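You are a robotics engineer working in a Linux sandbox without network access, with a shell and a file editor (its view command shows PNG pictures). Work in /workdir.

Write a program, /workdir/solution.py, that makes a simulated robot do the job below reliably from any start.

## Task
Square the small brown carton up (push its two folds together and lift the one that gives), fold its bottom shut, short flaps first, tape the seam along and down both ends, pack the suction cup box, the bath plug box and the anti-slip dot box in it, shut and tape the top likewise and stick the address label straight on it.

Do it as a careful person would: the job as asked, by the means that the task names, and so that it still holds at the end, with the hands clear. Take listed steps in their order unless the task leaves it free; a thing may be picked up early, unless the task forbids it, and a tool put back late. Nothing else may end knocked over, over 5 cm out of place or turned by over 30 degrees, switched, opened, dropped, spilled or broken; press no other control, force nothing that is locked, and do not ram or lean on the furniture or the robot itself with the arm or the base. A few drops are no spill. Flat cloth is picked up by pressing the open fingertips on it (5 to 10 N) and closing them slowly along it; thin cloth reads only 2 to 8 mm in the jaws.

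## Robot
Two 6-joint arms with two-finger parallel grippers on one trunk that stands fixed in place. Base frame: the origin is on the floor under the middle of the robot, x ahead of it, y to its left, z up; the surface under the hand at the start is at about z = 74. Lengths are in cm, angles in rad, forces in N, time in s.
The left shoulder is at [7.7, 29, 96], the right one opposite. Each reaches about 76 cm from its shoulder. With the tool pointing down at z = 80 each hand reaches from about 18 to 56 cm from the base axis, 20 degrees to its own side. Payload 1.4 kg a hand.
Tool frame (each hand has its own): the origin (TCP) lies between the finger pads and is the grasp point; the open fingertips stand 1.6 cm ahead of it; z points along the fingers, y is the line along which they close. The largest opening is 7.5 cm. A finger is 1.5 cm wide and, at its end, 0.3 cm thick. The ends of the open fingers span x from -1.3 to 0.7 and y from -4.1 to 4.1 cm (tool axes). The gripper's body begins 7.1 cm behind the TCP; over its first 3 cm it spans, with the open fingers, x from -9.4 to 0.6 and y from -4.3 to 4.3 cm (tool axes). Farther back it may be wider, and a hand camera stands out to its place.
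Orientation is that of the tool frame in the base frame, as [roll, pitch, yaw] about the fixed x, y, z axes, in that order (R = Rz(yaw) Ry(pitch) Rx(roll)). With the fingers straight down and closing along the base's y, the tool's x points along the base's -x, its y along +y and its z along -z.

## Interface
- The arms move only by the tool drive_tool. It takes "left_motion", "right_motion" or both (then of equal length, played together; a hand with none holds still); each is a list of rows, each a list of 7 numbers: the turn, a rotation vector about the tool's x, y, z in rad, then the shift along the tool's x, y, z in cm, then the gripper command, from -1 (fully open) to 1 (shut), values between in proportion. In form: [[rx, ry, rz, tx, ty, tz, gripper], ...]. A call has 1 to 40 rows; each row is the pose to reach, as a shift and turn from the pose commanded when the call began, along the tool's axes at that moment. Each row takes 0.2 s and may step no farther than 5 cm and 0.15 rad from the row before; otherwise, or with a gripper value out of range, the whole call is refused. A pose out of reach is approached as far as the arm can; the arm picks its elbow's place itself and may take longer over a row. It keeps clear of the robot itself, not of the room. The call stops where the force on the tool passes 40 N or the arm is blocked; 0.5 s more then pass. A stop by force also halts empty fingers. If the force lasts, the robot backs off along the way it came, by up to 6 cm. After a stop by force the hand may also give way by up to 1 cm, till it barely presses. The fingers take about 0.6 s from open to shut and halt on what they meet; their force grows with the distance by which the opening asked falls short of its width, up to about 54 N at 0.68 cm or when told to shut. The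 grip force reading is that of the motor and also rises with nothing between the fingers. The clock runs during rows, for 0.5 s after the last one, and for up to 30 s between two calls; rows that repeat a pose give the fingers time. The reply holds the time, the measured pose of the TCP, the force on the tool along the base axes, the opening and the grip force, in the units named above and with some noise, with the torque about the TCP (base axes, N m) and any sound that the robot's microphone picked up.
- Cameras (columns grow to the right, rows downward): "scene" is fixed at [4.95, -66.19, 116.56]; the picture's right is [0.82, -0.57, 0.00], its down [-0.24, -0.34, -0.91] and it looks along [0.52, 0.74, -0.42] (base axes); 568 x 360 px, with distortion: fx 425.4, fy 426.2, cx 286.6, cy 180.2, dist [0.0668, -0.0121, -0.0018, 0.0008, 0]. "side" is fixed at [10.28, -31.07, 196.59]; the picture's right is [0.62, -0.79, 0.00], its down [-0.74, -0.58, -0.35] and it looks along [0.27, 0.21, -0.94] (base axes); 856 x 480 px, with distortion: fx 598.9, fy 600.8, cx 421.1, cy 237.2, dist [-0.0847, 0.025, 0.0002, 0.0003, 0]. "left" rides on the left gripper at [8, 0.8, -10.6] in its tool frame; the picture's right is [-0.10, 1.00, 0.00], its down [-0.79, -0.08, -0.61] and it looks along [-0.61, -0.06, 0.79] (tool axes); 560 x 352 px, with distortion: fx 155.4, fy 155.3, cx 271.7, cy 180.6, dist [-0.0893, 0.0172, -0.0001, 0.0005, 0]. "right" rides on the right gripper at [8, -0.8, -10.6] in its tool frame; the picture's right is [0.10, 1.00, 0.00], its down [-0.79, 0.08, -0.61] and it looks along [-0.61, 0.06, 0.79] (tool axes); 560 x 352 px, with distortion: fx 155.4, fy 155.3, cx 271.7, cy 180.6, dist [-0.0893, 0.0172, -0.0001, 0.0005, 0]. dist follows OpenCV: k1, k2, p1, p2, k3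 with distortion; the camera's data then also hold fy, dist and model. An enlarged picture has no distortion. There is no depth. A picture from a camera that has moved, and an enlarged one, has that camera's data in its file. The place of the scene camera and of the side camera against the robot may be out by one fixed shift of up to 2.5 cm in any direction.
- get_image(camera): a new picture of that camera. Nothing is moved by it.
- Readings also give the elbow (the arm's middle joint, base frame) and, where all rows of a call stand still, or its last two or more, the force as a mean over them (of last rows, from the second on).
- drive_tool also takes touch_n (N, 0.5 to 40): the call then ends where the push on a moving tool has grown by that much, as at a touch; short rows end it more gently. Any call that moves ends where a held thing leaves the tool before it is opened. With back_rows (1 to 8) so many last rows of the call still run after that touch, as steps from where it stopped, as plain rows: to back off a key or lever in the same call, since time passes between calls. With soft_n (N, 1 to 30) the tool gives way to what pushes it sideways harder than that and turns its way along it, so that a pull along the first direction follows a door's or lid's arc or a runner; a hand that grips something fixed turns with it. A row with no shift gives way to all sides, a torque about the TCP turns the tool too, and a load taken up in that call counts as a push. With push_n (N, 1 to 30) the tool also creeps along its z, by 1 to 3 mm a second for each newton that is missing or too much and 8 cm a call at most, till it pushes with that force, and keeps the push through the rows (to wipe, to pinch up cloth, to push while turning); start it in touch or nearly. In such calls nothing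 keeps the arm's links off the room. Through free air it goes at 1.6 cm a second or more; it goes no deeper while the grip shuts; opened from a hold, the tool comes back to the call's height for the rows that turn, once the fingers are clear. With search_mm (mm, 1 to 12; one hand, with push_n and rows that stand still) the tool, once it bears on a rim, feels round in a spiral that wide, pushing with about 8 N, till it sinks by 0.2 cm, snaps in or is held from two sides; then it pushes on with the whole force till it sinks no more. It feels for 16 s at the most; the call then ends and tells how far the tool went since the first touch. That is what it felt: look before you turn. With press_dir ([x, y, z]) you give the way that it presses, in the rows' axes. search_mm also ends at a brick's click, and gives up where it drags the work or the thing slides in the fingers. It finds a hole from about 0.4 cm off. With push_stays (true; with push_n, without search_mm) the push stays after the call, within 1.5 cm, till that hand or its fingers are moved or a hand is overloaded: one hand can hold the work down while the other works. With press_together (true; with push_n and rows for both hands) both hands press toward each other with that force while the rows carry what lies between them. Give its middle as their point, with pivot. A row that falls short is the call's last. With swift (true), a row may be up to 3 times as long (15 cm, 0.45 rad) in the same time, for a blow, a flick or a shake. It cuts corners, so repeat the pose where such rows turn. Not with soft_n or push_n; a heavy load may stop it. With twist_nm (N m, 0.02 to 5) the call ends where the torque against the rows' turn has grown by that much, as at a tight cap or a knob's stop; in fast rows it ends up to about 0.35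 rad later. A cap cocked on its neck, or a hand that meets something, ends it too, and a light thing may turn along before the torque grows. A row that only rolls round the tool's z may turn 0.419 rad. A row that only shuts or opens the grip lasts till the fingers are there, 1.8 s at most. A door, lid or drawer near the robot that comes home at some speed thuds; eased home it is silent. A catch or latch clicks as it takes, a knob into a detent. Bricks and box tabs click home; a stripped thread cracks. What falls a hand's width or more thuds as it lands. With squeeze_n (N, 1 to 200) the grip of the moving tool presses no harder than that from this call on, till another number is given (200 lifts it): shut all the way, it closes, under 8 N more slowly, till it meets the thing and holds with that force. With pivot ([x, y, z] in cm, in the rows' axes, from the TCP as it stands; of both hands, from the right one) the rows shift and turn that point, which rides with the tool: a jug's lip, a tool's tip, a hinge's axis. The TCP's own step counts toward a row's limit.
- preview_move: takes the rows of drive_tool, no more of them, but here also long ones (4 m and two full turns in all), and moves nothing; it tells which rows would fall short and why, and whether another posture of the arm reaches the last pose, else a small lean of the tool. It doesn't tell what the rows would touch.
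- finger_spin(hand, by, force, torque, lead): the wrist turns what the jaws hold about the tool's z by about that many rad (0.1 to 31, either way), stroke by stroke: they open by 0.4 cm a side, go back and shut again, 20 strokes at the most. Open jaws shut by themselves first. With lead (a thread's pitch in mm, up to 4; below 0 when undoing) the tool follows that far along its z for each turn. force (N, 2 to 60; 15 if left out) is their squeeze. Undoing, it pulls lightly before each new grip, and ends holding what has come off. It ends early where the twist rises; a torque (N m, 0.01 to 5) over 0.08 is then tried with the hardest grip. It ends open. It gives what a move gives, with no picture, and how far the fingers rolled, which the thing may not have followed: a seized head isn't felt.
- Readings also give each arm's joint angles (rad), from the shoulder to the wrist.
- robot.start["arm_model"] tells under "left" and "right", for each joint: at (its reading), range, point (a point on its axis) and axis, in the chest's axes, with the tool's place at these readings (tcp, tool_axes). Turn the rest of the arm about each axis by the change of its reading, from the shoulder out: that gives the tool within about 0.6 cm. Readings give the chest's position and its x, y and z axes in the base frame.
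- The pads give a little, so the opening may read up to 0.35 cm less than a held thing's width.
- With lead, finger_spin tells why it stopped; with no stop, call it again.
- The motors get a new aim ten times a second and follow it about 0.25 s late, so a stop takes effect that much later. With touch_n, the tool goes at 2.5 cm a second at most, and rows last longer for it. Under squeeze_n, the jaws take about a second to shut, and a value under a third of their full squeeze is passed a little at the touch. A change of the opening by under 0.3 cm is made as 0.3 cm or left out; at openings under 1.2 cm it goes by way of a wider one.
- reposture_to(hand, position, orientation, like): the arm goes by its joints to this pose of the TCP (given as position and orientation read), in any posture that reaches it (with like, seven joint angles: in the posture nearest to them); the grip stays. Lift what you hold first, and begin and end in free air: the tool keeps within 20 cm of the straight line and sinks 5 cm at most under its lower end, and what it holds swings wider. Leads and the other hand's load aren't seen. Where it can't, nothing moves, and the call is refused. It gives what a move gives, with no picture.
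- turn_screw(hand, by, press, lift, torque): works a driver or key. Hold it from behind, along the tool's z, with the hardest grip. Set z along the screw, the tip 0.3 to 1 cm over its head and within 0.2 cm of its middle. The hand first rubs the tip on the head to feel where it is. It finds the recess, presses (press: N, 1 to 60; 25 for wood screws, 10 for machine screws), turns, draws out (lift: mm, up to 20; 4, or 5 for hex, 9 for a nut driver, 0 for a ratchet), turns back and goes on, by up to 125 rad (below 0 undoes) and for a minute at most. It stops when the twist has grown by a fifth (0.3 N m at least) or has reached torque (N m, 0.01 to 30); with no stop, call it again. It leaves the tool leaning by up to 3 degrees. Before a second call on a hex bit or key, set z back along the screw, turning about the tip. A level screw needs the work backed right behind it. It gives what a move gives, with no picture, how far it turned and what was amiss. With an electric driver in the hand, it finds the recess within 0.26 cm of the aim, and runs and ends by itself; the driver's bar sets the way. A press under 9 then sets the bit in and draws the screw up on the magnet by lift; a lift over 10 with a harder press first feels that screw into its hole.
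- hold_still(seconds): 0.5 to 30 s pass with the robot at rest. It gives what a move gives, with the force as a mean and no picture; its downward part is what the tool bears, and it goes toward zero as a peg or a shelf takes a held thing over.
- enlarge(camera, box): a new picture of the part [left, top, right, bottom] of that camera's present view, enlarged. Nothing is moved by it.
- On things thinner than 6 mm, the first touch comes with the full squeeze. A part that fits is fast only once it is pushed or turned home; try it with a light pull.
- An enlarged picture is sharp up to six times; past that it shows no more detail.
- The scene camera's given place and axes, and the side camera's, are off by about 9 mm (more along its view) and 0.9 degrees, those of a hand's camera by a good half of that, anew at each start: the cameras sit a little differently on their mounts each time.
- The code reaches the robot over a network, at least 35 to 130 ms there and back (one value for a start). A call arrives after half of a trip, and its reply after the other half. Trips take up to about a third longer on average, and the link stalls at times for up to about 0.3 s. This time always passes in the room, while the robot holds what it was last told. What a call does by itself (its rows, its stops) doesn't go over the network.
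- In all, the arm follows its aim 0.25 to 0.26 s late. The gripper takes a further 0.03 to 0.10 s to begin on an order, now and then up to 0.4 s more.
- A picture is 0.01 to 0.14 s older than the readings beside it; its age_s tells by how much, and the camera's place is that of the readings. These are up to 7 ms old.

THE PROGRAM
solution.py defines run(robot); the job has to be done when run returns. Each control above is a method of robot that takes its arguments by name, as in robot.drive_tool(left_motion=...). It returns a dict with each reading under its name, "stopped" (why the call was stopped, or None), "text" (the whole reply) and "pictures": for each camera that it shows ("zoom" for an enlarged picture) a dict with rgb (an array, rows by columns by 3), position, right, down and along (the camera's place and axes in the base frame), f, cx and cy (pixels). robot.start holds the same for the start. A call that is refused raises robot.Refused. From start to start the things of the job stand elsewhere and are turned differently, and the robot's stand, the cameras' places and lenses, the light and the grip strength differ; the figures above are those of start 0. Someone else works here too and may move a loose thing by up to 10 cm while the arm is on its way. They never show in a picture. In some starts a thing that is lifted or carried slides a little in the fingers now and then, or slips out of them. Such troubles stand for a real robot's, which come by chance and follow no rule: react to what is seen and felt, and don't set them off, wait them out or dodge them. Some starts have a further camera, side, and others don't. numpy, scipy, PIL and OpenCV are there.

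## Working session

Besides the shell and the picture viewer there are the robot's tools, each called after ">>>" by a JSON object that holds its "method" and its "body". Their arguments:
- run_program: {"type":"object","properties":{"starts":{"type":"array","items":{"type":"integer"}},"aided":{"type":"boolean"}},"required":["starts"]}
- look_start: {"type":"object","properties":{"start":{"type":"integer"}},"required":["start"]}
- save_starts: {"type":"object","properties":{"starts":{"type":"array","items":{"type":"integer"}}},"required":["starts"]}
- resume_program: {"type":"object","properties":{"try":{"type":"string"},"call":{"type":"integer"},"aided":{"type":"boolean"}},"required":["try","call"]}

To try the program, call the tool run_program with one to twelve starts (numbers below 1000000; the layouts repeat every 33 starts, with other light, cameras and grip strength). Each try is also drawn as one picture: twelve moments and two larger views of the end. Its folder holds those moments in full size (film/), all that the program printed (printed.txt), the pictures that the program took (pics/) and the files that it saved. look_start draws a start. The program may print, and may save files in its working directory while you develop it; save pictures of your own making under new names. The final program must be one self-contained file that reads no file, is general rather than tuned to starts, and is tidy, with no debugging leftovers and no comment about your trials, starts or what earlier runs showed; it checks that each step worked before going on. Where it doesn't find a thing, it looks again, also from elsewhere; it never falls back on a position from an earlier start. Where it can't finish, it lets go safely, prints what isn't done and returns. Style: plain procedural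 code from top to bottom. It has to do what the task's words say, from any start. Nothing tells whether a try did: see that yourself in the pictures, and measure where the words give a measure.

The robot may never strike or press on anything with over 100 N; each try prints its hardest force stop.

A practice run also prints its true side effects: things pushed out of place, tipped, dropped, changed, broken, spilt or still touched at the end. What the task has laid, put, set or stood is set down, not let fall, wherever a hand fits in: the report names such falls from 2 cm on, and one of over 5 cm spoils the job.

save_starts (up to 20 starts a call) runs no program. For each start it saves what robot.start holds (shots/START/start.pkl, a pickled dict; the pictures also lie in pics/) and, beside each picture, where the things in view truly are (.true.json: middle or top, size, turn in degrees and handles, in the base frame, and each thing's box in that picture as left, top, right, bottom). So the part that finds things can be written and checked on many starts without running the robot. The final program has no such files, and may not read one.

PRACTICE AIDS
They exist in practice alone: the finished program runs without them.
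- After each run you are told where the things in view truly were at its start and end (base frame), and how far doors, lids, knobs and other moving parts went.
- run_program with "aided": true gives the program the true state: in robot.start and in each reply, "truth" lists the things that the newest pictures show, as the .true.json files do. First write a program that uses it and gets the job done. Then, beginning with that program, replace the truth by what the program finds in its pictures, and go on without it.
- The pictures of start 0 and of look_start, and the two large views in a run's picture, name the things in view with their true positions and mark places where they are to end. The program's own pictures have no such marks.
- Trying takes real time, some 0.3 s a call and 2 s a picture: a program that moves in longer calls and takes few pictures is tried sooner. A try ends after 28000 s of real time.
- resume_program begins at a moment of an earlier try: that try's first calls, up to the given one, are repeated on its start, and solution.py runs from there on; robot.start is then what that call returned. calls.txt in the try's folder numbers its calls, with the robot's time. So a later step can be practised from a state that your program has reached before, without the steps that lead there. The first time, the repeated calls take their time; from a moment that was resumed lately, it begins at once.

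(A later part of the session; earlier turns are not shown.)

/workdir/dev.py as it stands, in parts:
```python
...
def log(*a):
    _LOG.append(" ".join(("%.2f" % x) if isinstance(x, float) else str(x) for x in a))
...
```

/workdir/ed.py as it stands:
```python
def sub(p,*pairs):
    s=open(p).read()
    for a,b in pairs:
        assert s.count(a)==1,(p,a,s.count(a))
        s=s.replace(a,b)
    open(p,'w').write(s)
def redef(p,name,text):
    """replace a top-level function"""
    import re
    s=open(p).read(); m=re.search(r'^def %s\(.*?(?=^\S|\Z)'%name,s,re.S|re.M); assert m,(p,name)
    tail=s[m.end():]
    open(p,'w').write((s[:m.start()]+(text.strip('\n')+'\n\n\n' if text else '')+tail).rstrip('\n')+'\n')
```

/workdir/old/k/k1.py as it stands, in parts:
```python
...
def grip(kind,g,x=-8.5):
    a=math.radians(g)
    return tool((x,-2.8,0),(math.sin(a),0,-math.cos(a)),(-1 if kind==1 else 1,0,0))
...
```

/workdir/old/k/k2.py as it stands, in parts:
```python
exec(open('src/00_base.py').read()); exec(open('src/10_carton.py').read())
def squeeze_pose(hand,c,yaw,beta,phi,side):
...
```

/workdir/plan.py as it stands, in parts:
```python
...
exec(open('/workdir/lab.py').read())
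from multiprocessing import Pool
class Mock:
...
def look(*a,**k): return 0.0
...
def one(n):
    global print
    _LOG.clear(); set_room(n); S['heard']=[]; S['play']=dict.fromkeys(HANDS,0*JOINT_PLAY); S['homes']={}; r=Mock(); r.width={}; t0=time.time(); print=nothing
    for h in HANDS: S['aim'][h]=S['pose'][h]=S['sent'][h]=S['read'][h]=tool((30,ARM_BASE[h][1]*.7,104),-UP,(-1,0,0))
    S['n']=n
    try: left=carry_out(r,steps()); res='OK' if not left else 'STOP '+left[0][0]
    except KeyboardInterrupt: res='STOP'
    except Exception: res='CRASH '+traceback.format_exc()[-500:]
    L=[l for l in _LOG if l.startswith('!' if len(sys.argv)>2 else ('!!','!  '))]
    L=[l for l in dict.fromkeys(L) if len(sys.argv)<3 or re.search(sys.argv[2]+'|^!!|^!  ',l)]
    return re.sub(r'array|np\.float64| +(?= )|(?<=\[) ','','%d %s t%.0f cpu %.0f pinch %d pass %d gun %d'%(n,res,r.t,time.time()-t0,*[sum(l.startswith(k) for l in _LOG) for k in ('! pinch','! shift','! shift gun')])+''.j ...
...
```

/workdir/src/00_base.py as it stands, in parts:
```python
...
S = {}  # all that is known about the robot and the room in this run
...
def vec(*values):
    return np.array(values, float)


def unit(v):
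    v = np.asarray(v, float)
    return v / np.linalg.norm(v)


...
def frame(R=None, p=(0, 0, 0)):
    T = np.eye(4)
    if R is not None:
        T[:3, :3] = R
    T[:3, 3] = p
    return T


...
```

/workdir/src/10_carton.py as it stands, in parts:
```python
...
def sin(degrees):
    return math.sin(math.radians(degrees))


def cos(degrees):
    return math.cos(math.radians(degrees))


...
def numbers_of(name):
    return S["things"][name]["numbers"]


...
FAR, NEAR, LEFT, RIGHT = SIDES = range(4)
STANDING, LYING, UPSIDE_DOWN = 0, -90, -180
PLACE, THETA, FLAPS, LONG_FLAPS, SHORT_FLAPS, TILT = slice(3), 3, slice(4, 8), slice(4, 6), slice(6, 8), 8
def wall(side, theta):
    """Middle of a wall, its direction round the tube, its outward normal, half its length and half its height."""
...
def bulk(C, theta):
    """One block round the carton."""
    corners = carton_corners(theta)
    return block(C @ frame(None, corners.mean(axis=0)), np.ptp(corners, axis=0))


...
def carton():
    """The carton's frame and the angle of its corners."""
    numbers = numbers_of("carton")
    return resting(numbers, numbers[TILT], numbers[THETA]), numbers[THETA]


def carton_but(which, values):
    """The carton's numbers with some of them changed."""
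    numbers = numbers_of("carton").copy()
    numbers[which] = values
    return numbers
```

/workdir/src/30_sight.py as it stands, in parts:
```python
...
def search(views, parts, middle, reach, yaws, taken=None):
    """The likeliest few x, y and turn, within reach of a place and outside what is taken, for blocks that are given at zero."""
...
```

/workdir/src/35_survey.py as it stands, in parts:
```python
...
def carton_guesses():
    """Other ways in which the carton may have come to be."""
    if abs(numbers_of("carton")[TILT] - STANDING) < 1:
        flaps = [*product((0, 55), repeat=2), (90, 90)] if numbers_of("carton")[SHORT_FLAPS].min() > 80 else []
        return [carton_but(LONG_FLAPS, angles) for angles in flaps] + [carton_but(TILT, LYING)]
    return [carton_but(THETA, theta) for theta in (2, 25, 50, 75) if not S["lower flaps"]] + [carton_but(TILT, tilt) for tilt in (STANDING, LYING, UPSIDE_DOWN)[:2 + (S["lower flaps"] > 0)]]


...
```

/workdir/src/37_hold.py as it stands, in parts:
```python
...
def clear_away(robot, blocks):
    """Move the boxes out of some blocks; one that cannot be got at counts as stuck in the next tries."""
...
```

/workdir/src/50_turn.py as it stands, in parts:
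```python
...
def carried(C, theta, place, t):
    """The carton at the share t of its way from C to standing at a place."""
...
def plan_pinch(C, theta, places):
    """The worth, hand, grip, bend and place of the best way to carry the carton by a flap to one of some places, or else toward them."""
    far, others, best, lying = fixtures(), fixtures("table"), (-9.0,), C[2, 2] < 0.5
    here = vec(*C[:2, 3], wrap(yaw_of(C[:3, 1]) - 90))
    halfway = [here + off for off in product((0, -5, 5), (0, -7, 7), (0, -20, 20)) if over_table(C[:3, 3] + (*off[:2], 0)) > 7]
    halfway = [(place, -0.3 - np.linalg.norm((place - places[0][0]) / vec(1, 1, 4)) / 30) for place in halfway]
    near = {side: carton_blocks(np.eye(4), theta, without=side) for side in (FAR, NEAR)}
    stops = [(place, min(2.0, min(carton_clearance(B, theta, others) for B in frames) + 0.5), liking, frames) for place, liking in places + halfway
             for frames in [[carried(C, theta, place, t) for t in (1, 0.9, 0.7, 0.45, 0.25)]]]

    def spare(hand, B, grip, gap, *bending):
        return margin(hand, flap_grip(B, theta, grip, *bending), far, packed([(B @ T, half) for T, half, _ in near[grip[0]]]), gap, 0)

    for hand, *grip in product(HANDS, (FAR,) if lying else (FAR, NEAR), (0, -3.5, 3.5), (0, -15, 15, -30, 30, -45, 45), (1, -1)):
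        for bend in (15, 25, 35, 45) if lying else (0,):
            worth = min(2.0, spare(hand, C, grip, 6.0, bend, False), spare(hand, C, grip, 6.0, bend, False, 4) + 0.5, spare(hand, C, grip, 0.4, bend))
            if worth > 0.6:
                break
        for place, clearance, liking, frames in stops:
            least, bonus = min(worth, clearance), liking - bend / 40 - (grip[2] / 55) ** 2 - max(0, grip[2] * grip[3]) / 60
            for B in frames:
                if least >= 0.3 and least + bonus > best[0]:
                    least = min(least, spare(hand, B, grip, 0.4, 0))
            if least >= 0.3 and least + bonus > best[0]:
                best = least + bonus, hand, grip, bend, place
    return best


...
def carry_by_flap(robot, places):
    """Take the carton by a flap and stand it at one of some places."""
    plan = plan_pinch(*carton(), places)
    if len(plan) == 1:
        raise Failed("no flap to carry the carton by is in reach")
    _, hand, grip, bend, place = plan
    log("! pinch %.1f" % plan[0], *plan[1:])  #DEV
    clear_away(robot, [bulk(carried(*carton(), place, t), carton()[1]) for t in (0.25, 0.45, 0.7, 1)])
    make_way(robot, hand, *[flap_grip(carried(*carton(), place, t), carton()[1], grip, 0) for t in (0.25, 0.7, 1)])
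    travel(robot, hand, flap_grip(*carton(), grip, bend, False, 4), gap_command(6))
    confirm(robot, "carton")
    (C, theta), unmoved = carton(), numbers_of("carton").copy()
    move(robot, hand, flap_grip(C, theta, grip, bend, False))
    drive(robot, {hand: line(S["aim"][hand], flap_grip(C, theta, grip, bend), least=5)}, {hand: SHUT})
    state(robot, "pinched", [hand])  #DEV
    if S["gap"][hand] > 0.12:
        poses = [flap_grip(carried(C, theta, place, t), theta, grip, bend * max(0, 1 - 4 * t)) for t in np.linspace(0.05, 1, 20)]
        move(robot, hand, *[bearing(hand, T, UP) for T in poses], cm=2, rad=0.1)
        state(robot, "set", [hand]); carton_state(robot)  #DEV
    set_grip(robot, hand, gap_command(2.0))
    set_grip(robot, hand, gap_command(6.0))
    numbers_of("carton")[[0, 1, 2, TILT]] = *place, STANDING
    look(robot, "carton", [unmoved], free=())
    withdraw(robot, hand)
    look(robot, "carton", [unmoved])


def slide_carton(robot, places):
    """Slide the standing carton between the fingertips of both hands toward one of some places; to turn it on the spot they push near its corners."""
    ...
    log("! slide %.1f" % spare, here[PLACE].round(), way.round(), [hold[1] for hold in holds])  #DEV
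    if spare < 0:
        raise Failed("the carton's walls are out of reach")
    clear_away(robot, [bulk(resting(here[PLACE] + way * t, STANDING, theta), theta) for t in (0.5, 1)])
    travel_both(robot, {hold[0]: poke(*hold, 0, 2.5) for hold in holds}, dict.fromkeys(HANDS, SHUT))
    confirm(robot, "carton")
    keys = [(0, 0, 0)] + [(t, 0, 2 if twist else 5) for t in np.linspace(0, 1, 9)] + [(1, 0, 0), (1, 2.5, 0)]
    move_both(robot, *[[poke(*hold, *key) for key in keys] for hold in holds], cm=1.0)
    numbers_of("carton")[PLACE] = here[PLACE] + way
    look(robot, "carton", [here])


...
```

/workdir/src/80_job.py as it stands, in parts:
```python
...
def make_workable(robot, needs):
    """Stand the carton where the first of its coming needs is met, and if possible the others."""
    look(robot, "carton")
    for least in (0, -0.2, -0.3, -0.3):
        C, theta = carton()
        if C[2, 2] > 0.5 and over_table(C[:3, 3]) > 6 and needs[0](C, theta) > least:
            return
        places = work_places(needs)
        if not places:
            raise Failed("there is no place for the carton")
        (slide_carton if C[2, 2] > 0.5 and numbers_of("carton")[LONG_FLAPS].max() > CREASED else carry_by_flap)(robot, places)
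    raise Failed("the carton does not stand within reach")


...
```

>>> {"method": "run_program", "body": {"starts": [408,410,412], "aided": true}}

```text
start 408: the program ran to its end; ended at 750 s after 263 calls; force stops 0; side effects: none; picture: runs/095_start408/film.png
truly, at the start (base frame, cm): small brown carton middle [36.7, -10.3, 74.2], turned -78.0 degrees; suction cup box middle [26.0, 9.9, 75.8], turned -158.0 degrees; small brown carton inside top [32.3, -11.2, 81.8], turned -78.0 degrees; bath plug box middle [39.6, 11.7, 75.5], turned -171.0 degrees; anti-slip dot box middle [30.6, 29.5, 75.3], turned 61.0 degrees; address label middle [47.5, 18.5, 81.5], turned -77.0 degrees; small brown carton left bottom flap middle [27.7, -8.6, 74.8], turned to 0.0 degrees (shut 90.0, open 0.0); small brown carton front bottom flap middle [28.0, -12.1, 74.2], turned to 0.0 degrees (shut 90.0, open 0.0); small brown carton left wall middle [36.0, -6.8, 74.8], turned to 2.0 degrees (shut 90.0, open 0.0); small brown carton left top flap middle [44.3, -5.1, 74.8], turned to 0.0 degrees (shut 90.0, open 0.0); small brown carton back bottom flap middle [31.2, -26.8, 75.1], turned to 0.0 degrees (shut 90.0, open 0.0); small brown carton front top flap middle [45.4, -8.4, 74.2], turned to 0.0 degrees (shut 90.0, open 0.0); small brown carton back wall middle [39.9, -24.9, 75.1], turned to 178.0 degrees (shut 90.0, open 0.0); label feeder middle [50.8, 19.3, 77.7], turned -77.0 degrees; small brown carton right bottom flap middle [32.3, -30.1, 74.4], turned to -0.0 degrees (shut 90.0, open 0.0); small brown carton right wall middle [40.6, -28.4, 74.4], turned to 2.0 degrees (shut 90.0, open 0.0)
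truly, at the end (base frame, cm): small brown carton middle [32.4, -10.5, 86.4], turned -44.0 degrees; suction cup box middle [25.3, 9.7, 75.8], turned -158.0 degrees; small brown carton inside top [37.0, -5.7, 92.3], turned -44.0 degrees; bath plug box middle [39.1, 11.3, 75.5], turned -177.0 degrees; anti-slip dot box middle [30.6, 29.5, 75.3], turned 61.0 degrees; address label middle [47.5, 18.5, 81.5], turned -77.0 degrees; small brown carton left bottom flap middle [28.6, 1.3, 96.2], turned to 0.0 degrees (shut 90.0, open 0.0); small brown carton front bottom flap middle [31.2, -11.8, 95.1], turned to 0.1 degrees (shut 90.0, open 0.0); small brown carton back bottom flap middle [42.3, -1.1, 98.2], turned to -5.7 degrees (shut 90.0, open 0.0); small brown carton back wall middle [43.2, -0.1, 89.4], turned to 92.3 degrees (shut 90.0, open 0.0); small brown carton left wall middle [29.7, 2.5, 87.9], turned to 87.7 degrees (shut 90.0, open 0.0); small brown carton left top flap middle [30.9, 3.7, 79.6], turned to 0.1 degrees (shut 90.0, open 0.0); small brown carton back top flap middle [44.5, 1.2, 80.7], turned to -0.6 degrees (shut 90.0, open 0.0); label feeder middle [50.8, 19.3, 77.7], turned -77.0 degrees; small brown carton right bottom flap middle [44.7, -14.3, 96.2], turned to -0.0 degrees (shut 90.0, open 0.0); small brown carton front top flap middle [33.6, -9.2, 77.7], turned to 1.4 degrees (shut 90.0, open 0.0)
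truly, parts that move: small brown carton left bottom flap turns from 90 (shut) to 0 (open) degrees: 0 at the start, 0 to 0.1 on the way, 0 at the end; small brown carton front bottom flap turns from 90 (shut) to 0 (open) degrees: 0 at the start, 0 to 0.1 on the way, 0.1 at the end; small brown carton left wall turns from 90 (shut) to 0 (open) degrees: 2 at the start, 2 to 135 on the way, 87.7 at the end; small brown carton left top flap turns from 90 (shut) to 0 (open) degrees: 0 at the start, 0 to 0.1 on the way, 0.1 at the end; small brown carton back bottom flap turns from 90 (shut) to 0 (open) degrees: 0 at the start, -17.2 to 0 on the way, -5.7 at the end; small brown carton front top flap turns from 90 (shut) to 0 (open) degrees: 0 at the start, 0 to 1.4 on the way, 1.4 at the end; small brown carton back wall turns from 90 (shut) to 0 (open) degrees: 178 at the start, 45 to 178 on the way, 92.3 at the end; small brown carton right bottom flap turns from 90 (shut) to 0 (open) degrees: -0 at the start, -0 to -0 on the way, -0 at the end
Could not fold the short bottom flaps: the carton is not to be seen.
Could not get clear: the carton is not to be seen.
Could not fold the short bottom flaps: the carton is not to be seen.
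Could not get clear: the carton is not to be seen.
Could not fold the short bottom flaps: the carton is not to be seen.
Could not get clear: the carton is not to be seen.
Could not fold the short bottom flaps: the carton is not to be seen.
Could not get clear: the carton is not to be seen.
Could not fold the short bottom flaps: the carton is not to be seen.
Could not get clear: the carton is not to be seen.
Could not fold the short bottom flaps: the carton is not to be seen.
Could not get clear: the carton is not to be seen.

start 410: the program ran to its end; ended at 262 s after 131 calls; force stops 0; side effects: none; picture: runs/095_start410/film.png
truly, at the start (base frame, cm): small brown carton middle [40.3, -16.7, 74.2], turned -86.0 degrees; suction cup box middle [42.6, 2.9, 75.8], turned -48.0 degrees; small brown carton inside top [35.8, -17.1, 81.8], turned -86.0 degrees; bath plug box middle [57.1, 3.9, 75.5], turned 120.0 degrees; anti-slip dot box middle [56.2, 16.9, 75.3], turned 134.0 degrees; address label middle [66.2, 3.2, 81.5], turned -96.0 degrees; small brown carton left bottom flap middle [31.5, -13.9, 74.8], turned to 0.0 degrees (shut 90.0, open 0.0); small brown carton front bottom flap middle [31.4, -17.4, 74.2], turned to 0.0 degrees (shut 90.0, open 0.0); small brown carton left wall middle [40.0, -13.2, 74.8], turned to 2.0 degrees (shut 90.0, open 0.0); small brown carton back bottom flap middle [32.5, -32.3, 75.1], turned to 0.0 degrees (shut 90.0, open 0.0); small brown carton back wall middle [41.4, -31.7, 75.1], turned to 178.0 degrees (shut 90.0, open 0.0); small brown carton right bottom flap middle [33.2, -35.8, 74.4], turned to -0.0 degrees (shut 90.0, open 0.0); small brown carton left top flap middle [48.5,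 -12.6, 74.8], turned to 0.0 degrees (shut 90.0, open 0.0); small brown carton front top flap middle [49.1, -16.1, 74.2], turned to 0.0 degrees (shut 90.0, open 0.0); small brown carton right wall middle [41.7, -35.2, 74.4], turned to 2.0 degrees (shut 90.0, open 0.0); small brown carton back top flap middle [50.2, -31.0, 75.1], turned to 0.0 degrees (shut 90.0, open 0.0)
truly, at the end (base frame, cm): small brown carton middle [35.6, -7.7, 86.6], turned -44.0 degrees; suction cup box middle [41.0, 16.9, 75.8], turned 0.0 degrees; small brown carton inside top [40.9, -2.2, 91.1], turned -44.0 degrees; bath plug box middle [57.1, 3.9, 75.5], turned 120.0 degrees; anti-slip dot box middle [56.2, 16.9, 75.3], turned 134.0 degrees; address label middle [66.2, 3.2, 81.5], turned -96.0 degrees; small brown carton left bottom flap middle [35.7, 2.7, 90.2], turned to 106.5 degrees (shut 90.0, open 0.0); small brown carton right bottom flap middle [46.7, -7.6, 90.2], turned to 107.0 degrees (shut 90.0, open 0.0); small brown carton left wall middle [33.2, 5.3, 86.6], turned to 87.3 degrees (shut 90.0, open 0.0); small brown carton front bottom flap middle [35.5, -7.8, 95.5], turned to -1.4 degrees (shut 90.0, open 0.0); small brown carton right wall middle [49.2, -10.3, 86.6], turned to 87.3 degrees (shut 90.0, open 0.0); small brown carton back bottom flap middle [46.8, 2.9, 95.5], turned to -1.4 degrees (shut 90.0, open 0.0); small brown carton left top flap middle [33.2, 5.3, 78.2], turned to -0.0 degrees (shut 90.0, open 0.0); small brown carton back wall middle [46.8, 2.8, 86.6], turned to 92.7 degrees (shut 90.0, open 0.0); small brown carton right top flap middle [49.2, -10.3, 78.2], turned to -0.0 degrees (shut 90.0, open 0.0); small brown carton front top flap middle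 [35.6, -7.7, 77.8], turned to 0.0 degrees (shut 90.0, open 0.0)
truly, parts that move: small brown carton left bottom flap turns from 90 (shut) to 0 (open) degrees: 0 at the start, 0 to 163.8 on the way, 106.5 at the end; small brown carton front bottom flap turns from 90 (shut) to 0 (open) degrees: 0 at the start, -5.5 to 0.2 on the way, -1.4 at the end; small brown carton left wall turns from 90 (shut) to 0 (open) degrees: 2 at the start, 2 to 135 on the way, 87.3 at the end; small brown carton back bottom flap turns from 90 (shut) to 0 (open) degrees: 0 at the start, -9.3 to 1.1 on the way, -1.4 at the end; small brown carton back wall turns from 90 (shut) to 0 (open) degrees: 178 at the start, 45 to 178 on the way, 92.7 at the end; small brown carton right bottom flap turns from 90 (shut) to 0 (open) degrees: -0 at the start, -0 to 160.9 on the way, 107 at the end; small brown carton left top flap turns from 90 (shut) to 0 (open) degrees: 0 at the start, 0 to 0 on the way, -0 at the end; small brown carton front top flap turns from 90 (shut) to 0 (open) degrees: 0 at the start, 0 to 1.5 on the way, 0 at the end
Could not fold the short bottom flaps: the carton was moved.

start 412: the program ran to its end; ended at 231 s after 115 calls; force stops 0; side effects: none; picture: runs/095_start412/film.png
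truly, at the start (base frame, cm): suction cup box middle [52.0, 37.4, 75.8], turned -10.0 degrees; small brown carton inside top [34.2, 2.2, 81.8], turned -97.0 degrees; bath plug box middle [32.7, 20.8, 75.5], turned -149.0 degrees; anti-slip dot box middle [40.9, 46.9, 75.3], turned 173.0 degrees; address label middle [56.3, 23.4, 81.5], turned -72.0 degrees; small brown carton front bottom flap middle [29.8, 2.8, 74.2], turned to 0.0 degrees (shut 90.0, open 0.0); small brown carton left bottom flap middle [30.6, 6.2, 74.8], turned to 0.0 degrees (shut 90.0, open 0.0); small brown carton back bottom flap middle [28.0, -12.1, 75.1], turned to 0.0 degrees (shut 90.0, open 0.0); small brown carton left wall middle [39.0, 5.2, 74.8], turned to 2.0 degrees (shut 90.0, open 0.0); small brown carton back wall middle [36.8, -13.2, 75.1], turned to 178.0 degrees (shut 90.0, open 0.0); small brown carton right bottom flap middle [28.0, -15.7, 74.4], turned to -0.0 degrees (shut 90.0, open 0.0); small brown carton right wall middle [36.4, -16.7, 74.4], turned to 2.0 degrees (shut 90.0, open 0.0); small brown carton left top flap middle [47.4, 4.2, 74.8], turned to 0.0 degrees (shut 90.0, open 0.0); small brown carton front top flap middle [47.4, 0.7, 74.2], turned to 0.0 degrees (shut 90.0, open 0.0); small brown carton back top flap middle [45.6, -14.2, 75.1], turned to 0.0 degrees (shut 90.0, open 0.0); small brown carton right top flap middle [44.8, -17.7, 74.4], turned to -0.0 degrees (shut 90.0, open 0.0)
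truly, at the end (base frame, cm): small brown carton middle [34.0, -10.5, 86.6], turned -39.0 degrees; suction cup box middle [52.0, 37.4, 75.8], turned -10.0 degrees; small brown carton inside top [38.8, -4.6, 91.1], turned -39.0 degrees; bath plug box middle [28.9, 29.1, 75.5], turned -180.0 degrees; anti-slip dot box middle [40.9, 46.9, 75.3], turned 173.0 degrees; address label middle [56.3, 23.4, 81.5], turned -72.0 degrees; small brown carton right bottom flap middle [44.8, -9.3, 90.8], turned to 97.2 degrees (shut 90.0, open 0.0); small brown carton left bottom flap middle [33.2, -0.1, 90.9], turned to 96.8 degrees (shut 90.0, open 0.0); small brown carton right wall middle [47.6, -11.8, 86.6], turned to 88.4 degrees (shut 90.0, open 0.0); small brown carton left wall middle [30.3, 2.4, 86.6], turned to 88.4 degrees (shut 90.0, open 0.0); small brown carton front bottom flap middle [33.7, -10.8, 95.5], turned to -6.1 degrees (shut 90.0, open 0.0); small brown carton back bottom flap middle [44.6, 1.9, 95.4], turned to -15.2 degrees (shut 90.0, open 0.0); small brown carton back wall middle [44.0, 1.1, 86.6], turned to 91.6 degrees (shut 90.0, open 0.0); small brown carton right top flap middle [47.6, -11.8, 78.2], turned to 0.1 degrees (shut 90.0, open 0.0); small brown carton left top flap middle [30.3, 2.4, 78.2], turned to -0.5 degrees (shut 90.0, open 0.0); small brown carton front top flap middle [34.0, -10.4, 77.8], turned to 1.4 degrees (shut 90.0, open 0.0)
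truly, parts that move: small brown carton front bottom flap turns from 90 (shut) to 0 (open) degrees: 0 at the start, -19.7 to 1.5 on the way, -6.1 at the end; small brown carton left bottom flap turns from 90 (shut) to 0 (open) degrees: 0 at the start, 0 to 164.9 on the way, 96.8 at the end; small brown carton back bottom flap turns from 90 (shut) to 0 (open) degrees: 0 at the start, -34.3 to 0 on the way, -15.2 at the end; small brown carton left wall turns from 90 (shut) to 0 (open) degrees: 2 at the start, 2 to 135 on the way, 88.4 at the end; small brown carton back wall turns from 90 (shut) to 0 (open) degrees: 178 at the start, 45 to 178 on the way, 91.6 at the end; small brown carton right bottom flap turns from 90 (shut) to 0 (open) degrees: -0 at the start, -0 to 165.7 on the way, 97.2 at the end; small brown carton right wall turns from 90 (shut) to 0 (open) degrees: 2 at the start, 2 to 135 on the way, 88.4 at the end; small brown carton left top flap turns from 90 (shut) to 0 (open) degrees: 0 at the start, -0.5 to 4.9 on the way, -0.5 at the end
```

```bash
cd /workdir; awk '/!! FAILED/{exit} {print}' runs/095_start408/log.txt | cut -c1-230 | grep -v -E "^ +tips|push \(" | tail -50
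```

```text
! ==== 0 find the things t0 ck s0 call 0
#23 see carton [ 38.3 -17.8] [ 12.   2.  -0.   0.  -0.  -0. -90.] err [ 0.1 -0.2] [0 0 0 0 0 0] s95 n1483 d0.25
#23 see gun [ 46.9 -49.2] [12.] err [0.1 0.2] [0] s75 n769 d0.29
#23 see feeder [47.5 18.5] [13.] err [-0.  0.] [0] s65 n896 d0.26
#23 see suction [25.9  9.8] [23.] err [-0.1 -0.1] [1] s87 n299 d0.25
#23 see bath pl [39.6 11.6] [8.] err [ 0.  -0.1] [-1] s89 n287 d0.25
#23 see anti-sl [30.6 29.5] [61.] err [-0.  0.] [0] s74 n235 d0.28
! ==== 1 square the carton up t46 ck s1 call 23
#25 see gun [ 46.9 -49.2] [19.] err [0.1 0.2] [7] s57 n146 d0.09
! places 10 [ 38. -10.  46.] 2.0 [38. -6. 46.] 2.0
! squaring place [ 38. -18.  12.] [ 38. -18.  12.] 1.20
! lifting 1.50 {'left': (-1, 0), 'right': (-1, 0)}
#43 see carton [ 37.6 -13.7] [ 12.  49.  -1.  -2.  -0.  -1. -90.] err [-0.   0.1] [ 0 -1 -1 -2  0 -1] s88 n264 d0.08 [81, 23]
! bend 1.50 (-1, 0) (-1, -10)
  hook 102 lead 0.0 wall 110 |   0   0   0  -0 | [37.3 -6.8 81.4] yaw 11 tip 90
  hook 142 lead 0.0 wall 135 |   0   0   0  -0 | [36.6 -2.6 79.7] yaw 12 tip 90
#55 see carton [37.6 -7.8] [ 12.  89.  -1.  -4.   1.  -2. -90.] err [-0.   0.1] [ 0 -1 -1  0  1 -2] s85 n346 d0.08 [80, 56]
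! ==== 2 fold the short bottom flaps t140 ck s2 call 55
#55 see gun [ 46.8 -49.2] [10.] err [0.1 0.2] [-2] s64 n50 d0.13
#55 see bath pl [39.1 11.3] [3.] err [ 0. -0.] [0] s95 n39 d0.16
! places 20 [ 38. -10.  46.] 4.0 [38. -6. 46.] 4.0
! pinch 4.8 left [0, 0, -30, 1] 25 [38. -6. 46.]
#63 t167 pinched L p[ 27.8 -10.1  92.9] e[ 0.2 -0.1  0.9] a1.9 F[ 1  0 -1] g0.3
#64 t174 set L p[43.5 -0.8 99.9] e[-0.1 -0.1  2.1] a2.4 F[ 0 -3  7] g0.3
   wall 88 |  -9   0   0  -0 | [38.3 -5.2 88. ] yaw 46 tip 10
#70 see carton [38.  -5.5] [ 41.  90.   6. -11.   1.  -1.  -0.] err [ 0.2 -0.2] [ -5   3  12 -11   1  -1] s42 n343 d0.14 [39, 19]
#74 see carton [38.6 -4.2] [ 47.  90.   6. -28.   3.   8.   0.] err [0.8 1.2] [  1   2  12 -28   3   8] s45 n367 d0.11 [42, 21]
#76 see carton [38.  -5.5] [ 46.  85.  10. -18.   1.  -3.  -0.] err [ 0.2 -0.1] [  0  -3  16 -18   1  -3] s41 n465 d0.12 [38, 16]
#78 see carton [38.2 -5.3] [ 46.  84.  12. -20.   1.  -3.  -0.] err [0.4 0.1] [  0  -3  18 -20   1  -3] s44 n560 d0.11 [42, 12]
#80 see carton [38.2 -5.3] [ 46.  84.  12. -20.   1.  -3.  -0.] err [0.4 0. ] [  0  -4  18 -20   1  -3] s43 n642 d0.11 [41, 24]
#82 see carton [38.2 -5.2] [ 46.  84.  12. -20.   1.  -3.   0.] err [0.4 0.1] [  0  -3  18 -20   1  -3] s40 n762 d0.10 [38, 12]
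```

```bash
cd /workdir && for s in 410 412; do echo == $s; awk '/fold the short/{p=1} p{print}' runs/095_start$s/log.txt | cut -c1-220 | tail -60; done
```

```text
== 410
! ==== 2 fold the short bottom flaps t153 ck s2 call 73
#73 see bath pl [57.   1.9] [30.] err [-0.1 -2. ] [-90] s50 n10 d0.42
! places 20 [42. -8. 46.] 4.0 [ 42. -10.  40.] 4.0
! pinch 5.0 left [0, 0, -30, 1] 15 [42. -4. 46.]
#81 t179 pinched L p[ 30.2 -15.   91.5] e[ 0.1 -0.2  0.5] a1.2 F[ 0  0 -1] g0.3
#82 t187 set L p[47.8  1.5 97.9] e[0.  0.4 0.1] a0.8 F[ 4 -3  4] g0.3
   wall 87 |   1   0   0  -0 | [41.8 -3.8 86.7] yaw 46 tip 0
#88 see carton [42.1 -3.8] [45. 88.  0.  1. -2.  5.  0.] err [ 0.3 -0. ] [-1  1 -1  0 -2  5] s90 n259 d0.15 [83, 47]
#92 see carton [42.  -3.9] [46. 87.  2.  0. -2.  6.  0.] err [ 0.1 -0.1] [ 0  0  1  0 -2  6] s91 n211 d0.16 [82, 51]
! short 1.30 (-3.5, -1, 12, 0, 0) (-3.5, -1, 0, 20, 0)
#98 see carton [43.  -3.5] [50. 82.  7. -5. -1.  4. -0.] err [1.1 0.3] [ 4 -5  6 -5 -1  4] s74 n239 d0.15
!! FAILED fold the short bottom flaps the carton was moved
#107 see carton [41.9 -3.8] [46. 86.  2.  0. -0.  1.  0.] err [ 0.1 -0. ] [ 0 -1  0  0  0  1] s94 n278 d0.11 [87, 35]
#107 see suction [40.7 16.3] [-170.] err [-0.3 -0.6] [10] s80 n35 d0.23
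#107 see bath pl [58.1  1.4] [106.] err [ 1.  -2.5] [-14] s31 n16 d0.47
! short 1.27 (-3.5, -1, 12, 0, 0) (-3.5, -1, 0, 10, 0)
  flap 15: 0 -0 20 15 lag [0.2 0.4] F [5.5 5.7] [-0.2  0.6]
  flap 30: -1 -2 32 28 lag [0.3 0.3] F [5.6 5.7] [-0.1  0.7]
  flap 45: -4 -5 45 40 lag [0.4 0.3] F [6.1 6.3] [-0.1  0.7]
  flap 60: -4 -6 60 54 lag [0.3 0.3] F [6.2 6.8] [-0.3  0.9]
  flap 75: -2 -2 79 76 lag [0.2 0.4] F [5.2 5.7] [-0.6  1.1]
#122 see carton [41.8 -3.4] [47. 84. -1. -3. 72. 69.  0.] err [ 0.5 -0.4] [ 0 -3  0 -1 -6 -7] s58 n182 d0.14 [51, 54]
  flap 90: -2 -2 91 89 lag [0.7 0.6] F [4.5 4.9] [-0.5  0.6]
  flap 110: -2 -2 114 112 lag [0.2 0.5] F [2.8 3.4] [-0.6  0.7]
  flap 130: -2 -2 133 123 lag [0.3 0.3] F [2.  3.2] [-0.5  0.9]
   #126 drive_tool stopped in row 8 (left hand): the held thing left the tool; the commanded pose is now the measured one
   #127 drive_tool stopped in row 1 (left hand): the held thing left the tool; the commanded pose is now the measured one
  pinched wall 84 |  -1  -1 164 161 | [41.2 -2.4 86.6] yaw 47 tip 0
#129 t258  L p[30.9  2.6 88.2] e[-0.1  0.4  0.6] a0.7 F[-2  2  0] g1.6 R p[ 46.6 -12.9  89.2] e[-0.  -0.1  0.6] a1.1 F[ 1 -1  2] g1.5
! LEFT []
real time 393 s, calls 131, sim 262 s
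== 412
! ==== 2 fold the short bottom flaps t151 ck s2 call 71
#71 see bath pl [28.1 28.9] [-0.] err [-0.8 -0.2] [0] s65 n31 d0.17
#71 see anti-sl [27.8 33.8] [84.] err [-13.1 -13.1] [-89] s0 n18 d2.00
! places 20 [42. -8. 46.] 4.0 [ 40. -10.  46.] 4.0
! pinch 3.8 left [0, 3.5, -30, 1] 45 [42. -8. 46.]
#79 t175 pinched L p[30.9  7.1 95.4] e[ 0.7 -0.7  1.8] a4.4 F[0 0 0] g0.3
#80 t182 set L p[46.2 -0.6 99.3] e[ 1.1 -0.3  1.5] a3.9 F[ 2 -2  3] g0.3
   wall 66 |  -2   1   0  -0 | [41.8 -5.6 87.1] yaw 47 tip 3
#86 see carton [40.6 -6.4] [43. 70. -9. -0.  0.  0.  0.] err [ 0.1 -0. ] [-1  1  1 -1  0  0] s93 n311 d0.08 [87, 18]
#90 see carton [40.6 -6.4] [43. 70. -8. -0.  1.  1.  0.] err [ 0.1 -0.1] [-1  0  2 -1  1  1] s96 n279 d0.08 [89, 24]
! short 0.99 (-3.5, -1, 12, 0, 0) (-3.5, -1, 12, 20, 5)
  flap 15: -10 -2 11 12 lag [0.6 0.8] F [5.3 5.5] [0.1 0.3]
  flap 30: -10 -6 20 27 lag [0.6 0.7] F [6.3 5.4] [0.1 0.3]
  flap 45: -16 -10 30 41 lag [1.2 0.6] F [8.3 5.7] [0.1 0.3]
  flap 45: -16 -11 33 42 lag [0.8 0.5] F [9.9 5.9] [0.1 0.3]
  flap 60: -22 -20 47 49 lag [1.  0.8] F [11.7  7.4] [0.1 0.3]
  flap 60: -15 -12 64 64 lag [0.6 1.3] F [11.2  5.9] [-1.2  1.4]
  flap 60: -15 -10 66 60 lag [0.5 0.3] F [10.4  5.4] [-1.   1.6]
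  flap 75: -15 -9 79 72 lag [0.5 0.1] F [9.6 5.2] [-1.4  1.6]
#108 see carton [39.2 -4.8] [ 52.  86.  -9. -11.  75.  72.   0.] err [0.1 0.1] [ 0  0  6 -3 -4  0] s83 n263 d0.08 [58, 77]
  flap 90: -15 -6 116 91 lag [0.9 0.3] F [5.1 4.7] [-0.5  0.4]
  flap 110: -15 -6 122 120 lag [0.5 0.6] F [2.9 3.1] [-0.7  0.2]
  flap 130: -15 -6 124 129 lag [0.5 0.4] F [3.9 3.2] [-0.7  0.1]
  pinched wall 88 | -15  -6 165 166 | [39.  -4.7 86.6] yaw 51 tip 0
#113 t228  L p[28.5 -0.4 88.4] e[ 0.3 -0.3  0.7] a1.8 F[1 0 3] g1.6 R p[ 44.9 -14.2  87.9] e[-0.3 -0.1  0.2] a0.5 F[-2 -2  1] g1.6
! LEFT []
real time 353 s, calls 115, sim 231 s
```

```bash
cd /workdir && cat > k71.py <<'E'
import glob,re,numpy as np
rows=[]
for f in sorted(glob.glob('runs/0[6-9]*_start*/log.txt')):
    L=open(f).read().split('\n'); step=None; last=None
    for i,l in enumerate(L):
        m=re.match(r'! ==== (\d+)',l)
        if m: step=int(m.group(1))
        m=re.match(r'#\d+ see carton \[(.*?)\] \[(.*?)\]',l)
        if m: last=[float(x) for x in (m.group(1)+' '+m.group(2)).split()]
        if l.startswith('! pinch') and step==2: plan=l; start=last
        if re.match(r'#\d+ t\d+ set ',l) and step==2 and 'wall' in L[i+1]:
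            w=int(re.search(r'wall (\d+)',L[i+1]).group(1)); tip=int(re.search(r'tip (-?\d+)',L[i+1]).group(1))
            p=[float(x) for x in re.findall(r'\[(.*?)\]',plan)[-1].split()]
            d=np.array(p[:2])-start[:2]; a=np.radians((p[2]+start[2])/2)
            e=re.search(r'e\[(.*?)\]',l).group(1)
            rows.append((w,f[5:17],round(start[3]),round(d@[np.cos(a),np.sin(a)]),round(d@[-np.sin(a),np.cos(a)]),round(p[2]-start[2]),tip,plan[8:36],e))
rows.sort()
print(len(rows),np.histogram([r[0] for r in rows],[0,70,75,80,85,90,95,100,180])[0])
for r in rows[:16]+rows[-4:]: print(*r)
print([ (r[0],r[4]) for r in rows if r[4]<-2])
E
python k71.py
```

```text
Traceback (most recent call last):
  File "/workdir/k71.py", line 14, in <module>
    d=np.array(p[:2])-start[:2]; a=np.radians((p[2]+start[2])/2)
                      ~~~~~^^^^
TypeError: 'NoneType' object is not subscriptable
```

```bash
cd /workdir && sed -i "s/and 'wall' in L\[i+1\]:/and 'wall' in L[i+1] and start:/" k71.py && python k71.py
```

```text
84 [ 2  4  3 29 46  0  0  0]
66 095_start412 90 0 -11 55 3 3.8 left [0, 3.5, -30, 1] 45  1.1 -0.3  1.5
68 075_start280 90 -1 -12 54 3 3.8 left [0, 3.5, -30, 1] 45  1.1 -0.1  1.4
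71 080_start318 88 -3 -11 42 18 4.5 right [0, -3.5, -30, -1] 2.5 2.1 5.2
72 089_start394 88 -3 -3 51 0 4.7 left [0, 3.5, -30, 1] 15  0.   0.2 -0.2
74 073_start229 89 -3 -2 50 0 4.5 left [0, 3.5, -30, 1] 15  0.1  0.3 -0.1
74 083_start341 87 -3 0 76 0 4.2 left [0, 3.5, -45, 1] 15 -0.   0.3 -0.3
77 073_start219 88 -4 -11 41 19 4.7 right [0, -3.5, -30, -1] 1.9 1.6 4.3
79 068_start145 87 2 1 59 3 4.8 left [0, 3.5, -30, 1] 35 0.6 0.7 1.2
79 073_start209 88 0 2 76 0 4.6 left [0, 0, -30, 1] 15 [  0.   0.1 -0.1
80 070_start145 88 2 0 59 2 4.7 left [0, 3.5, -30, 1] 35 0.5 0.5 1. 
80 070_start148 89 -2 -9 54 0 4.1 left [0, -3.5, -30, 1] 3  0.7 -0.2  0.7
80 073_start225 87 -2 -12 46 2 4.1 left [0, -3.5, -30, 1] 3 0.6 0.1 0.7
80 080_start326 88 2 -4 67 0 4.5 left [0, 0, -30, 1] 35 [ 0.6 0.2 0.6
81 080_start310 87 3 5 58 0 4.7 left [0, 0, -30, 1] 25 [ 0.3 0.1 0.3
82 071_start177 89 1 -8 32 6 4.1 left [0, 0, -30, 1] 45 [ 1.  0.1 2.2
82 073_start223 90 -2 -3 48 0 3.5 left [0, 0, -30, 1] 25 [  0.4 -0.   0.2
88 084_start386 90 -14 -7 21 0 3.8 left [0, 0, -30, 1] 15 [ 0.  0.3 0.2
88 095_start408 89 1 1 34 10 4.8 left [0, 0, -30, 1] 25 [ -0.1 -0.1  2.1
89 074_start254 90 -13 -7 19 0 3.7 left [0, 0, -30, 1] 15 [ -0.2  0.2  0.2
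89 089_start398 89 -5 -4 -5 0 1.8 left [0, 0, -30, 1] 15 [ -0.1  0.   0.3
[(66, -11), (68, -12), (71, -11), (72, -3), (77, -11), (80, -9), (80, -12), (80, -4), (82, -8), (82, -3), (83, -7), (83, -7), (83, -7), (83, -8), (84, -3), (84, -4), (84, -6), (84, -3), (84, -3), (84, -3), (85, -4), (85, -3), (85, -4), (85, -15), (86, -14), (86, -7), (87, -3), (87, -3), (87, -4), (87, -6), (88, -10), (88, -11), (88, -9), (88, -7), (88, -10), (88, -7), (89, -7), (89, -4)]
```

```bash
cd /workdir && export OMP_NUM_THREADS=1 && sed -i "s/left=carry_out(r,steps()); res/left=carry_out(r,steps()[:int(os.environ.get('UPTO',99))]); res/; s/^from multiprocessing import Pool/from multiprocessing import Pool\nimport os/" plan.py && (time UPTO=3 python plan.py all 'pinch|shift|drag' > v/before.txt 2>&1); python - <<'E'
from ed import *
sub('src/50_turn.py',
("""            least, bonus = min(worth, clearance), liking - bend / 40 - (grip[2] / 55) ** 2 - max(0, grip[2] * grip[3]) / 60
""","""            least, bonus = min(worth, clearance), liking - bend / 40 - (grip[2] / 55) ** 2 - max(0, grip[2] * grip[3]) / 60
            bonus -= 0 if S["lower flaps"] else abs(grip[1]) / 5  # an open tube that hangs off its middle comes down askew
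"""),
("""    clear_away(robot, [bulk(carried(*carton(), place, t), carton()[1]) for t in (0.25, 0.45, 0.7, 1)])
""","""    swings = [frame(None, wall(grip[0], 90)[2] * by) for by in (0, 3.5)]  # the hanging carton swings toward the side of its flap
    clear_away(robot, [bulk(carried(*carton(), place, t) @ swing, carton()[1]) for t in (0.25, 0.45, 0.7, 1) for swing in swings])
"""),
("""    numbers_of("carton")[PLACE] = here[PLACE] + way
    look(robot, "carton", [here])""","""    numbers_of("carton")[[0, 1, 2, TILT]] = *(here[PLACE] + way), STANDING
    look(robot, "carton", [here])"""))
sub('src/35_survey.py',
("""for angles in flaps] + [carton_but(TILT, LYING)]""","""for angles in flaps] + [carton_but(TILT, tilt) for tilt in (LYING, -ON_A_BOX, ON_A_BOX)]"""))
sub('src/10_carton.py',("STANDING, LYING, UPSIDE_DOWN = 0, -90, -180","STANDING, ON_A_BOX, LYING, UPSIDE_DOWN = 0, 11, -90, -180"))
sub('src/80_job.py',
("""    for least in (0, -0.2, -0.3, -0.3):
        C, theta = carton()
""","""    for least in (0, -0.2, -0.3, -0.3):
        if abs(abs(numbers_of("carton")[TILT]) - ON_A_BOX) < 1:
            slide_carton(robot, [(numbers_of("carton")[PLACE] + 6 * unit(carton()[0][:3, 2] * vec(1, 1, 0)), 0)])
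            continue
        C, theta = carton()
"""))
E
(time UPTO=3 python plan.py all 'pinch|shift|drag' > v/after.txt 2>&1); diff <(sed 's/ t[0-9]* cpu [0-9]*//' v/before.txt| tr -d '\n' | sed 's/\([0-9]* \(OK\|STOP\)\)/\n\1/g') <(sed 's/ t[0-9]* cpu [0-9]*//' v/after.txt| tr -d '\n' | sed 's/\([0-9]* \(OK\|STOP\)\)/\n\1/g') | sed 's/ ease [^[]*/ /g; s/ box//g' | cut -c1-330
```

```text
4c4
< 2 OK pinch 1 pass 1 gun 0 ! shift bath plug left [36. 35. 142.] [29. 47. 240.]  ! pinch 2.2 left [0, 3.5, -30, 1] 15 [46. 12. 22.]
---
> 2 OK pinch 1 pass 1 gun 0 ! shift bath plug left [36. 35. 142.] [29. 47. 240.]  ! pinch 1.9 left [0, 0, -30, 1] 15 [44. 14. 22.]
9c9
< 7 OK pinch 1 pass 0 gun 0 ! pinch 5.3 left [0, 0, -30, 1] 15 [42. -4. 46.]
---
> 7 OK pinch 1 pass 1 gun 0 ! pinch 5.3 left [0, 0, -30, 1] 15 [42. -4. 46.] ! shift bath plug left [53. 7. 154.] [53. 11. 150.] 
11,16c11,16
< 9 OK pinch 1 pass 1 gun 0 ! shift suction cup left [45. 19. -6.] [41. 29. 0.]  ! pinch 3.9 left [0, 3.5, -30, 1] 15 [46. -2. 52.]
< 10 OK pinch 1 pass 1 gun 0 ! shift suction cup left [48. 17. 176.] [47. 26. 180.]  ! pinch 5.3 left [0, 3.5, -30, 1] 15 [42. -8. 46.]
< 11 OK pinch 1 pass 3 gun 0 ! drag [0. 13. -0. -0.5 -0.9] [ 0. -13. -0.4 0.2 -0.9] ! shift suction cup left [ 47. 3. -143.] [47. 5. 150.]  ! shift bath plug right [57. -7. -61.] [59. -1. 330.]  ! shift suction cup left [47. 5. 150.] [59. 20. 180.]  ! pinch 5.0 left [0, 3.5, -45, 1] 15 [40. -10. 46.]
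< 12 OK pinch 1 pass 0 gun 0 ! pinch 4.4 left [0, 0, -30, 1] 25 [38. -6. 46.]
< 13 OK pinch 1 pass 1 gun 0 ! shift bath plug left [ 50. 1. -158.] [53. 17. 180.]  ! pinch 4.7 left [0, 3.5, -45, 1] 25 [40. -10. 46.]
< 14 OK pinch 1 pass 1 gun 0 ! drag [0. 13. -0. -0.3 -1. ] [ 0. -13. 0. 0. -1.] ! shift suction cup left [43. 3. -48.] [38. 14. 30.]  ! pinch 5.3 left [0, 3.5, -30, 1] 15 [42. -8. 46.]
---
> 9 OK pinch 1 pass 1 gun 0 ! shift suction cup left [45. 19. -6.] [41. 29. 0.]  ! pinch 3.7 left [0, 0, -30, 1] 15 [46. -2. 52.]
> 10 OK pinch 1 pass 1 gun 0 ! shift suction cup left [48. 17. 176.] [47. 26. 180.]  ! pinch 5.3 left [0, 0, -30, 1] 15 [42. -4. 46.]
> 11 OK pinch 1 pass 4 gun 0 ! drag [0. 13. -0. -0.5 -0.9] [ 0. -13. -0.4 0.2 -0.9] ! shift suction cup left [ 47. 3. -143.] [47. 5. 150.]  ! shift bath plug right [57. -7. -61.] [59. -1. 330.]  ! shift suction cup left [47. 5. 150.] [59. 20. 180.]  ! pinch 4.4 left [0, 0, -30, 1] 15 [42. -6. 52.] ! shift bath plug left [59. -1.
> 12 OK pinch 1 pass 1 gun 0 ! pinch 4.4 left [0, 0, -30, 1] 25 [38. -6. 46.] ! shift bath plug left [ 40. 12. -171.] [38. 23. 120.] 
> 13 OK pinch 1 pass 1 gun 0 ! shift bath plug left [ 50. 1. -158.] [53. 17. 180.]  ! pinch 4.5 left [0, 0, -30, 1] 25 [40. -6. 46.]
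> 14 OK pinch 1 pass 2 gun 0 ! drag [0. 13. -0. -0.3 -1. ] [ 0. -13. 0. 0. -1.] ! shift suction cup left [43. 3. -48.] [38. 14. 30.]  ! pinch 5.2 left [0, 0, -30, 1] 15 [42. -4. 46.] ! shift suction cup left [38. 14. 30.] [38. 23. 30.] 
21,25c21,25
< 19 OK pinch 1 pass 0 gun 0 ! pinch 3.6 left [0, 3.5, -30, 1] 15 [38. -4. 46.]
< 20 OK pinch 1 pass 0 gun 0 ! pinch 3.9 left [0, 3.5, -45, 1] 15 [48. -14. 52.]
< 21 OK pinch 1 pass 1 gun 0 ! shift suction cup left [32. 18. -38.] [29. 41. 0.]  ! pinch 4.9 left [0, 3.5, -30, 1] 25 [42. -8. 46.]
< 22 OK pinch 1 pass 1 gun 0 ! shift bath plug left [ 54. 8. -136.] [41. 26. 0.]  ! pinch 5.3 left [0, 0, -30, 1] 15 [40. -6. 46.]
< 23 OK pinch 1 pass 0 gun 0 ! drag [0. 13. 0. 0. -1.] [ 0. -13. 0.4 0.2 -0.9] ! pinch 4.3 left [0, 3.5, -15, 1] 15 [40. 8. 58.]
---
> 19 OK pinch 1 pass 1 gun 0 ! pinch 3.5 left [0, 0, -30, 1] 15 [38. -4. 46.] ! shift suction cup left [ 40. 16. -171.] [44. 23. 180.] 
> 20 OK pinch 1 pass 0 gun 0 ! pinch 3.2 left [0, 3.5, -45, 1] 15 [48. -14. 52.]
> 21 OK pinch 1 pass 1 gun 0 ! shift suction cup left [32. 18. -38.] [29. 41. 0.]  ! pinch 4.2 left [0, 3.5, -30, 1] 25 [42. -8. 46.]
> 22 OK pinch 1 pass 2 gun 0 ! shift bath plug left [ 54. 8. -136.] [41. 26. 0.]  ! pinch 5.3 left [0, 0, -30, 1] 15 [40. -6. 46.] ! shift suction cup left [ 37. 16. -104.] [38. 17. 180.] 
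> 23 OK pinch 1 pass 0 gun 0 ! drag [0. 13. 0. 0. -1.] [ 0. -13. 0.4 0.2 -0.9] ! pinch 4.2 left [0, 0, -15, 1] 15 [40. 8. 58.]
27c27
< 25 OK pinch 1 pass 1 gun 0 ! shift suction cup left [30. 15. -75.] [26. 35. 60.]  ! pinch 4.8 left [0, 3.5, -15, 1] 15 [38. -4. 46.]
---
> 25 OK pinch 1 pass 1 gun 0 ! shift suction cup left [30. 15. -75.] [26. 35. 60.]  ! pinch 4.7 left [0, 0, -30, 1] 15 [38. -10. 40.]
30,31c30,31
< 28 OK pinch 1 pass 3 gun 0 ! drag [0. 13. -0. -0.3 -1. ] [ 0. -13. 0. 0. -1.] ! shift suction cup left [39. 4. -83.] [38. 11. 0.]  ! shift bath plug left [50. 9. 81.] [38. 20. 210.]  ! pinch 5.2 left [0, 3.5, -30, 1] 15 [44. -6. 46.] ! shift suction cup left [38. 11. 0.] [53. 32. 300.] 
< 29 OK pinch 1 pass 4 gun 0 ! drag [0. 13. -0. -0.3 -1. ] [8. -8. -0.3 0. -1. ] ! shift suction cup left [42. 5. 12.] [44. 11. 330.]  ! drag [0. 13. -0.1 -0.2 -1. ] [ 0. -13. 0. 0. -1.] ! shift bath plug right [51. 0. 47.] [56. 2. 30.]  ! shift suction cup left [44. 11. -30.] [65. 17. 0.]  ! shift bath plug left [56. 2. 30.] [6
---
> 28 OK pinch 1 pass 3 gun 0 ! drag [0. 13. -0. -0.3 -1. ] [ 0. -13. 0. 0. -1.] ! shift suction cup left [39. 4. -83.] [38. 11. 0.]  ! shift bath plug left [50. 9. 81.] [38. 20. 210.]  ! pinch 4.6 left [0, 0, -30, 1] 15 [42. -4. 46.] ! shift suction cup left [38. 11. 0.] [53. 32. 300.] 
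> 29 OK pinch 1 pass 4 gun 0 ! drag [0. 13. -0. -0.3 -1. ] [8. -8. -0.3 0. -1. ] ! shift suction cup left [42. 5. 12.] [44. 11. 330.]  ! drag [0. 13. -0.1 -0.2 -1. ] [ 0. -13. 0. 0. -1.] ! shift bath plug right [51. 0. 47.] [56. 2. 30.]  ! shift suction cup left [44. 11. -30.] [65. 17. 0.]  ! shift bath plug left [56. 2. 30.] [6
real	3m58.644s
user	7m49.980s
sys	0m0.153s

real	4m22.779s
user	8m40.401s
sys	0m0.137s
```

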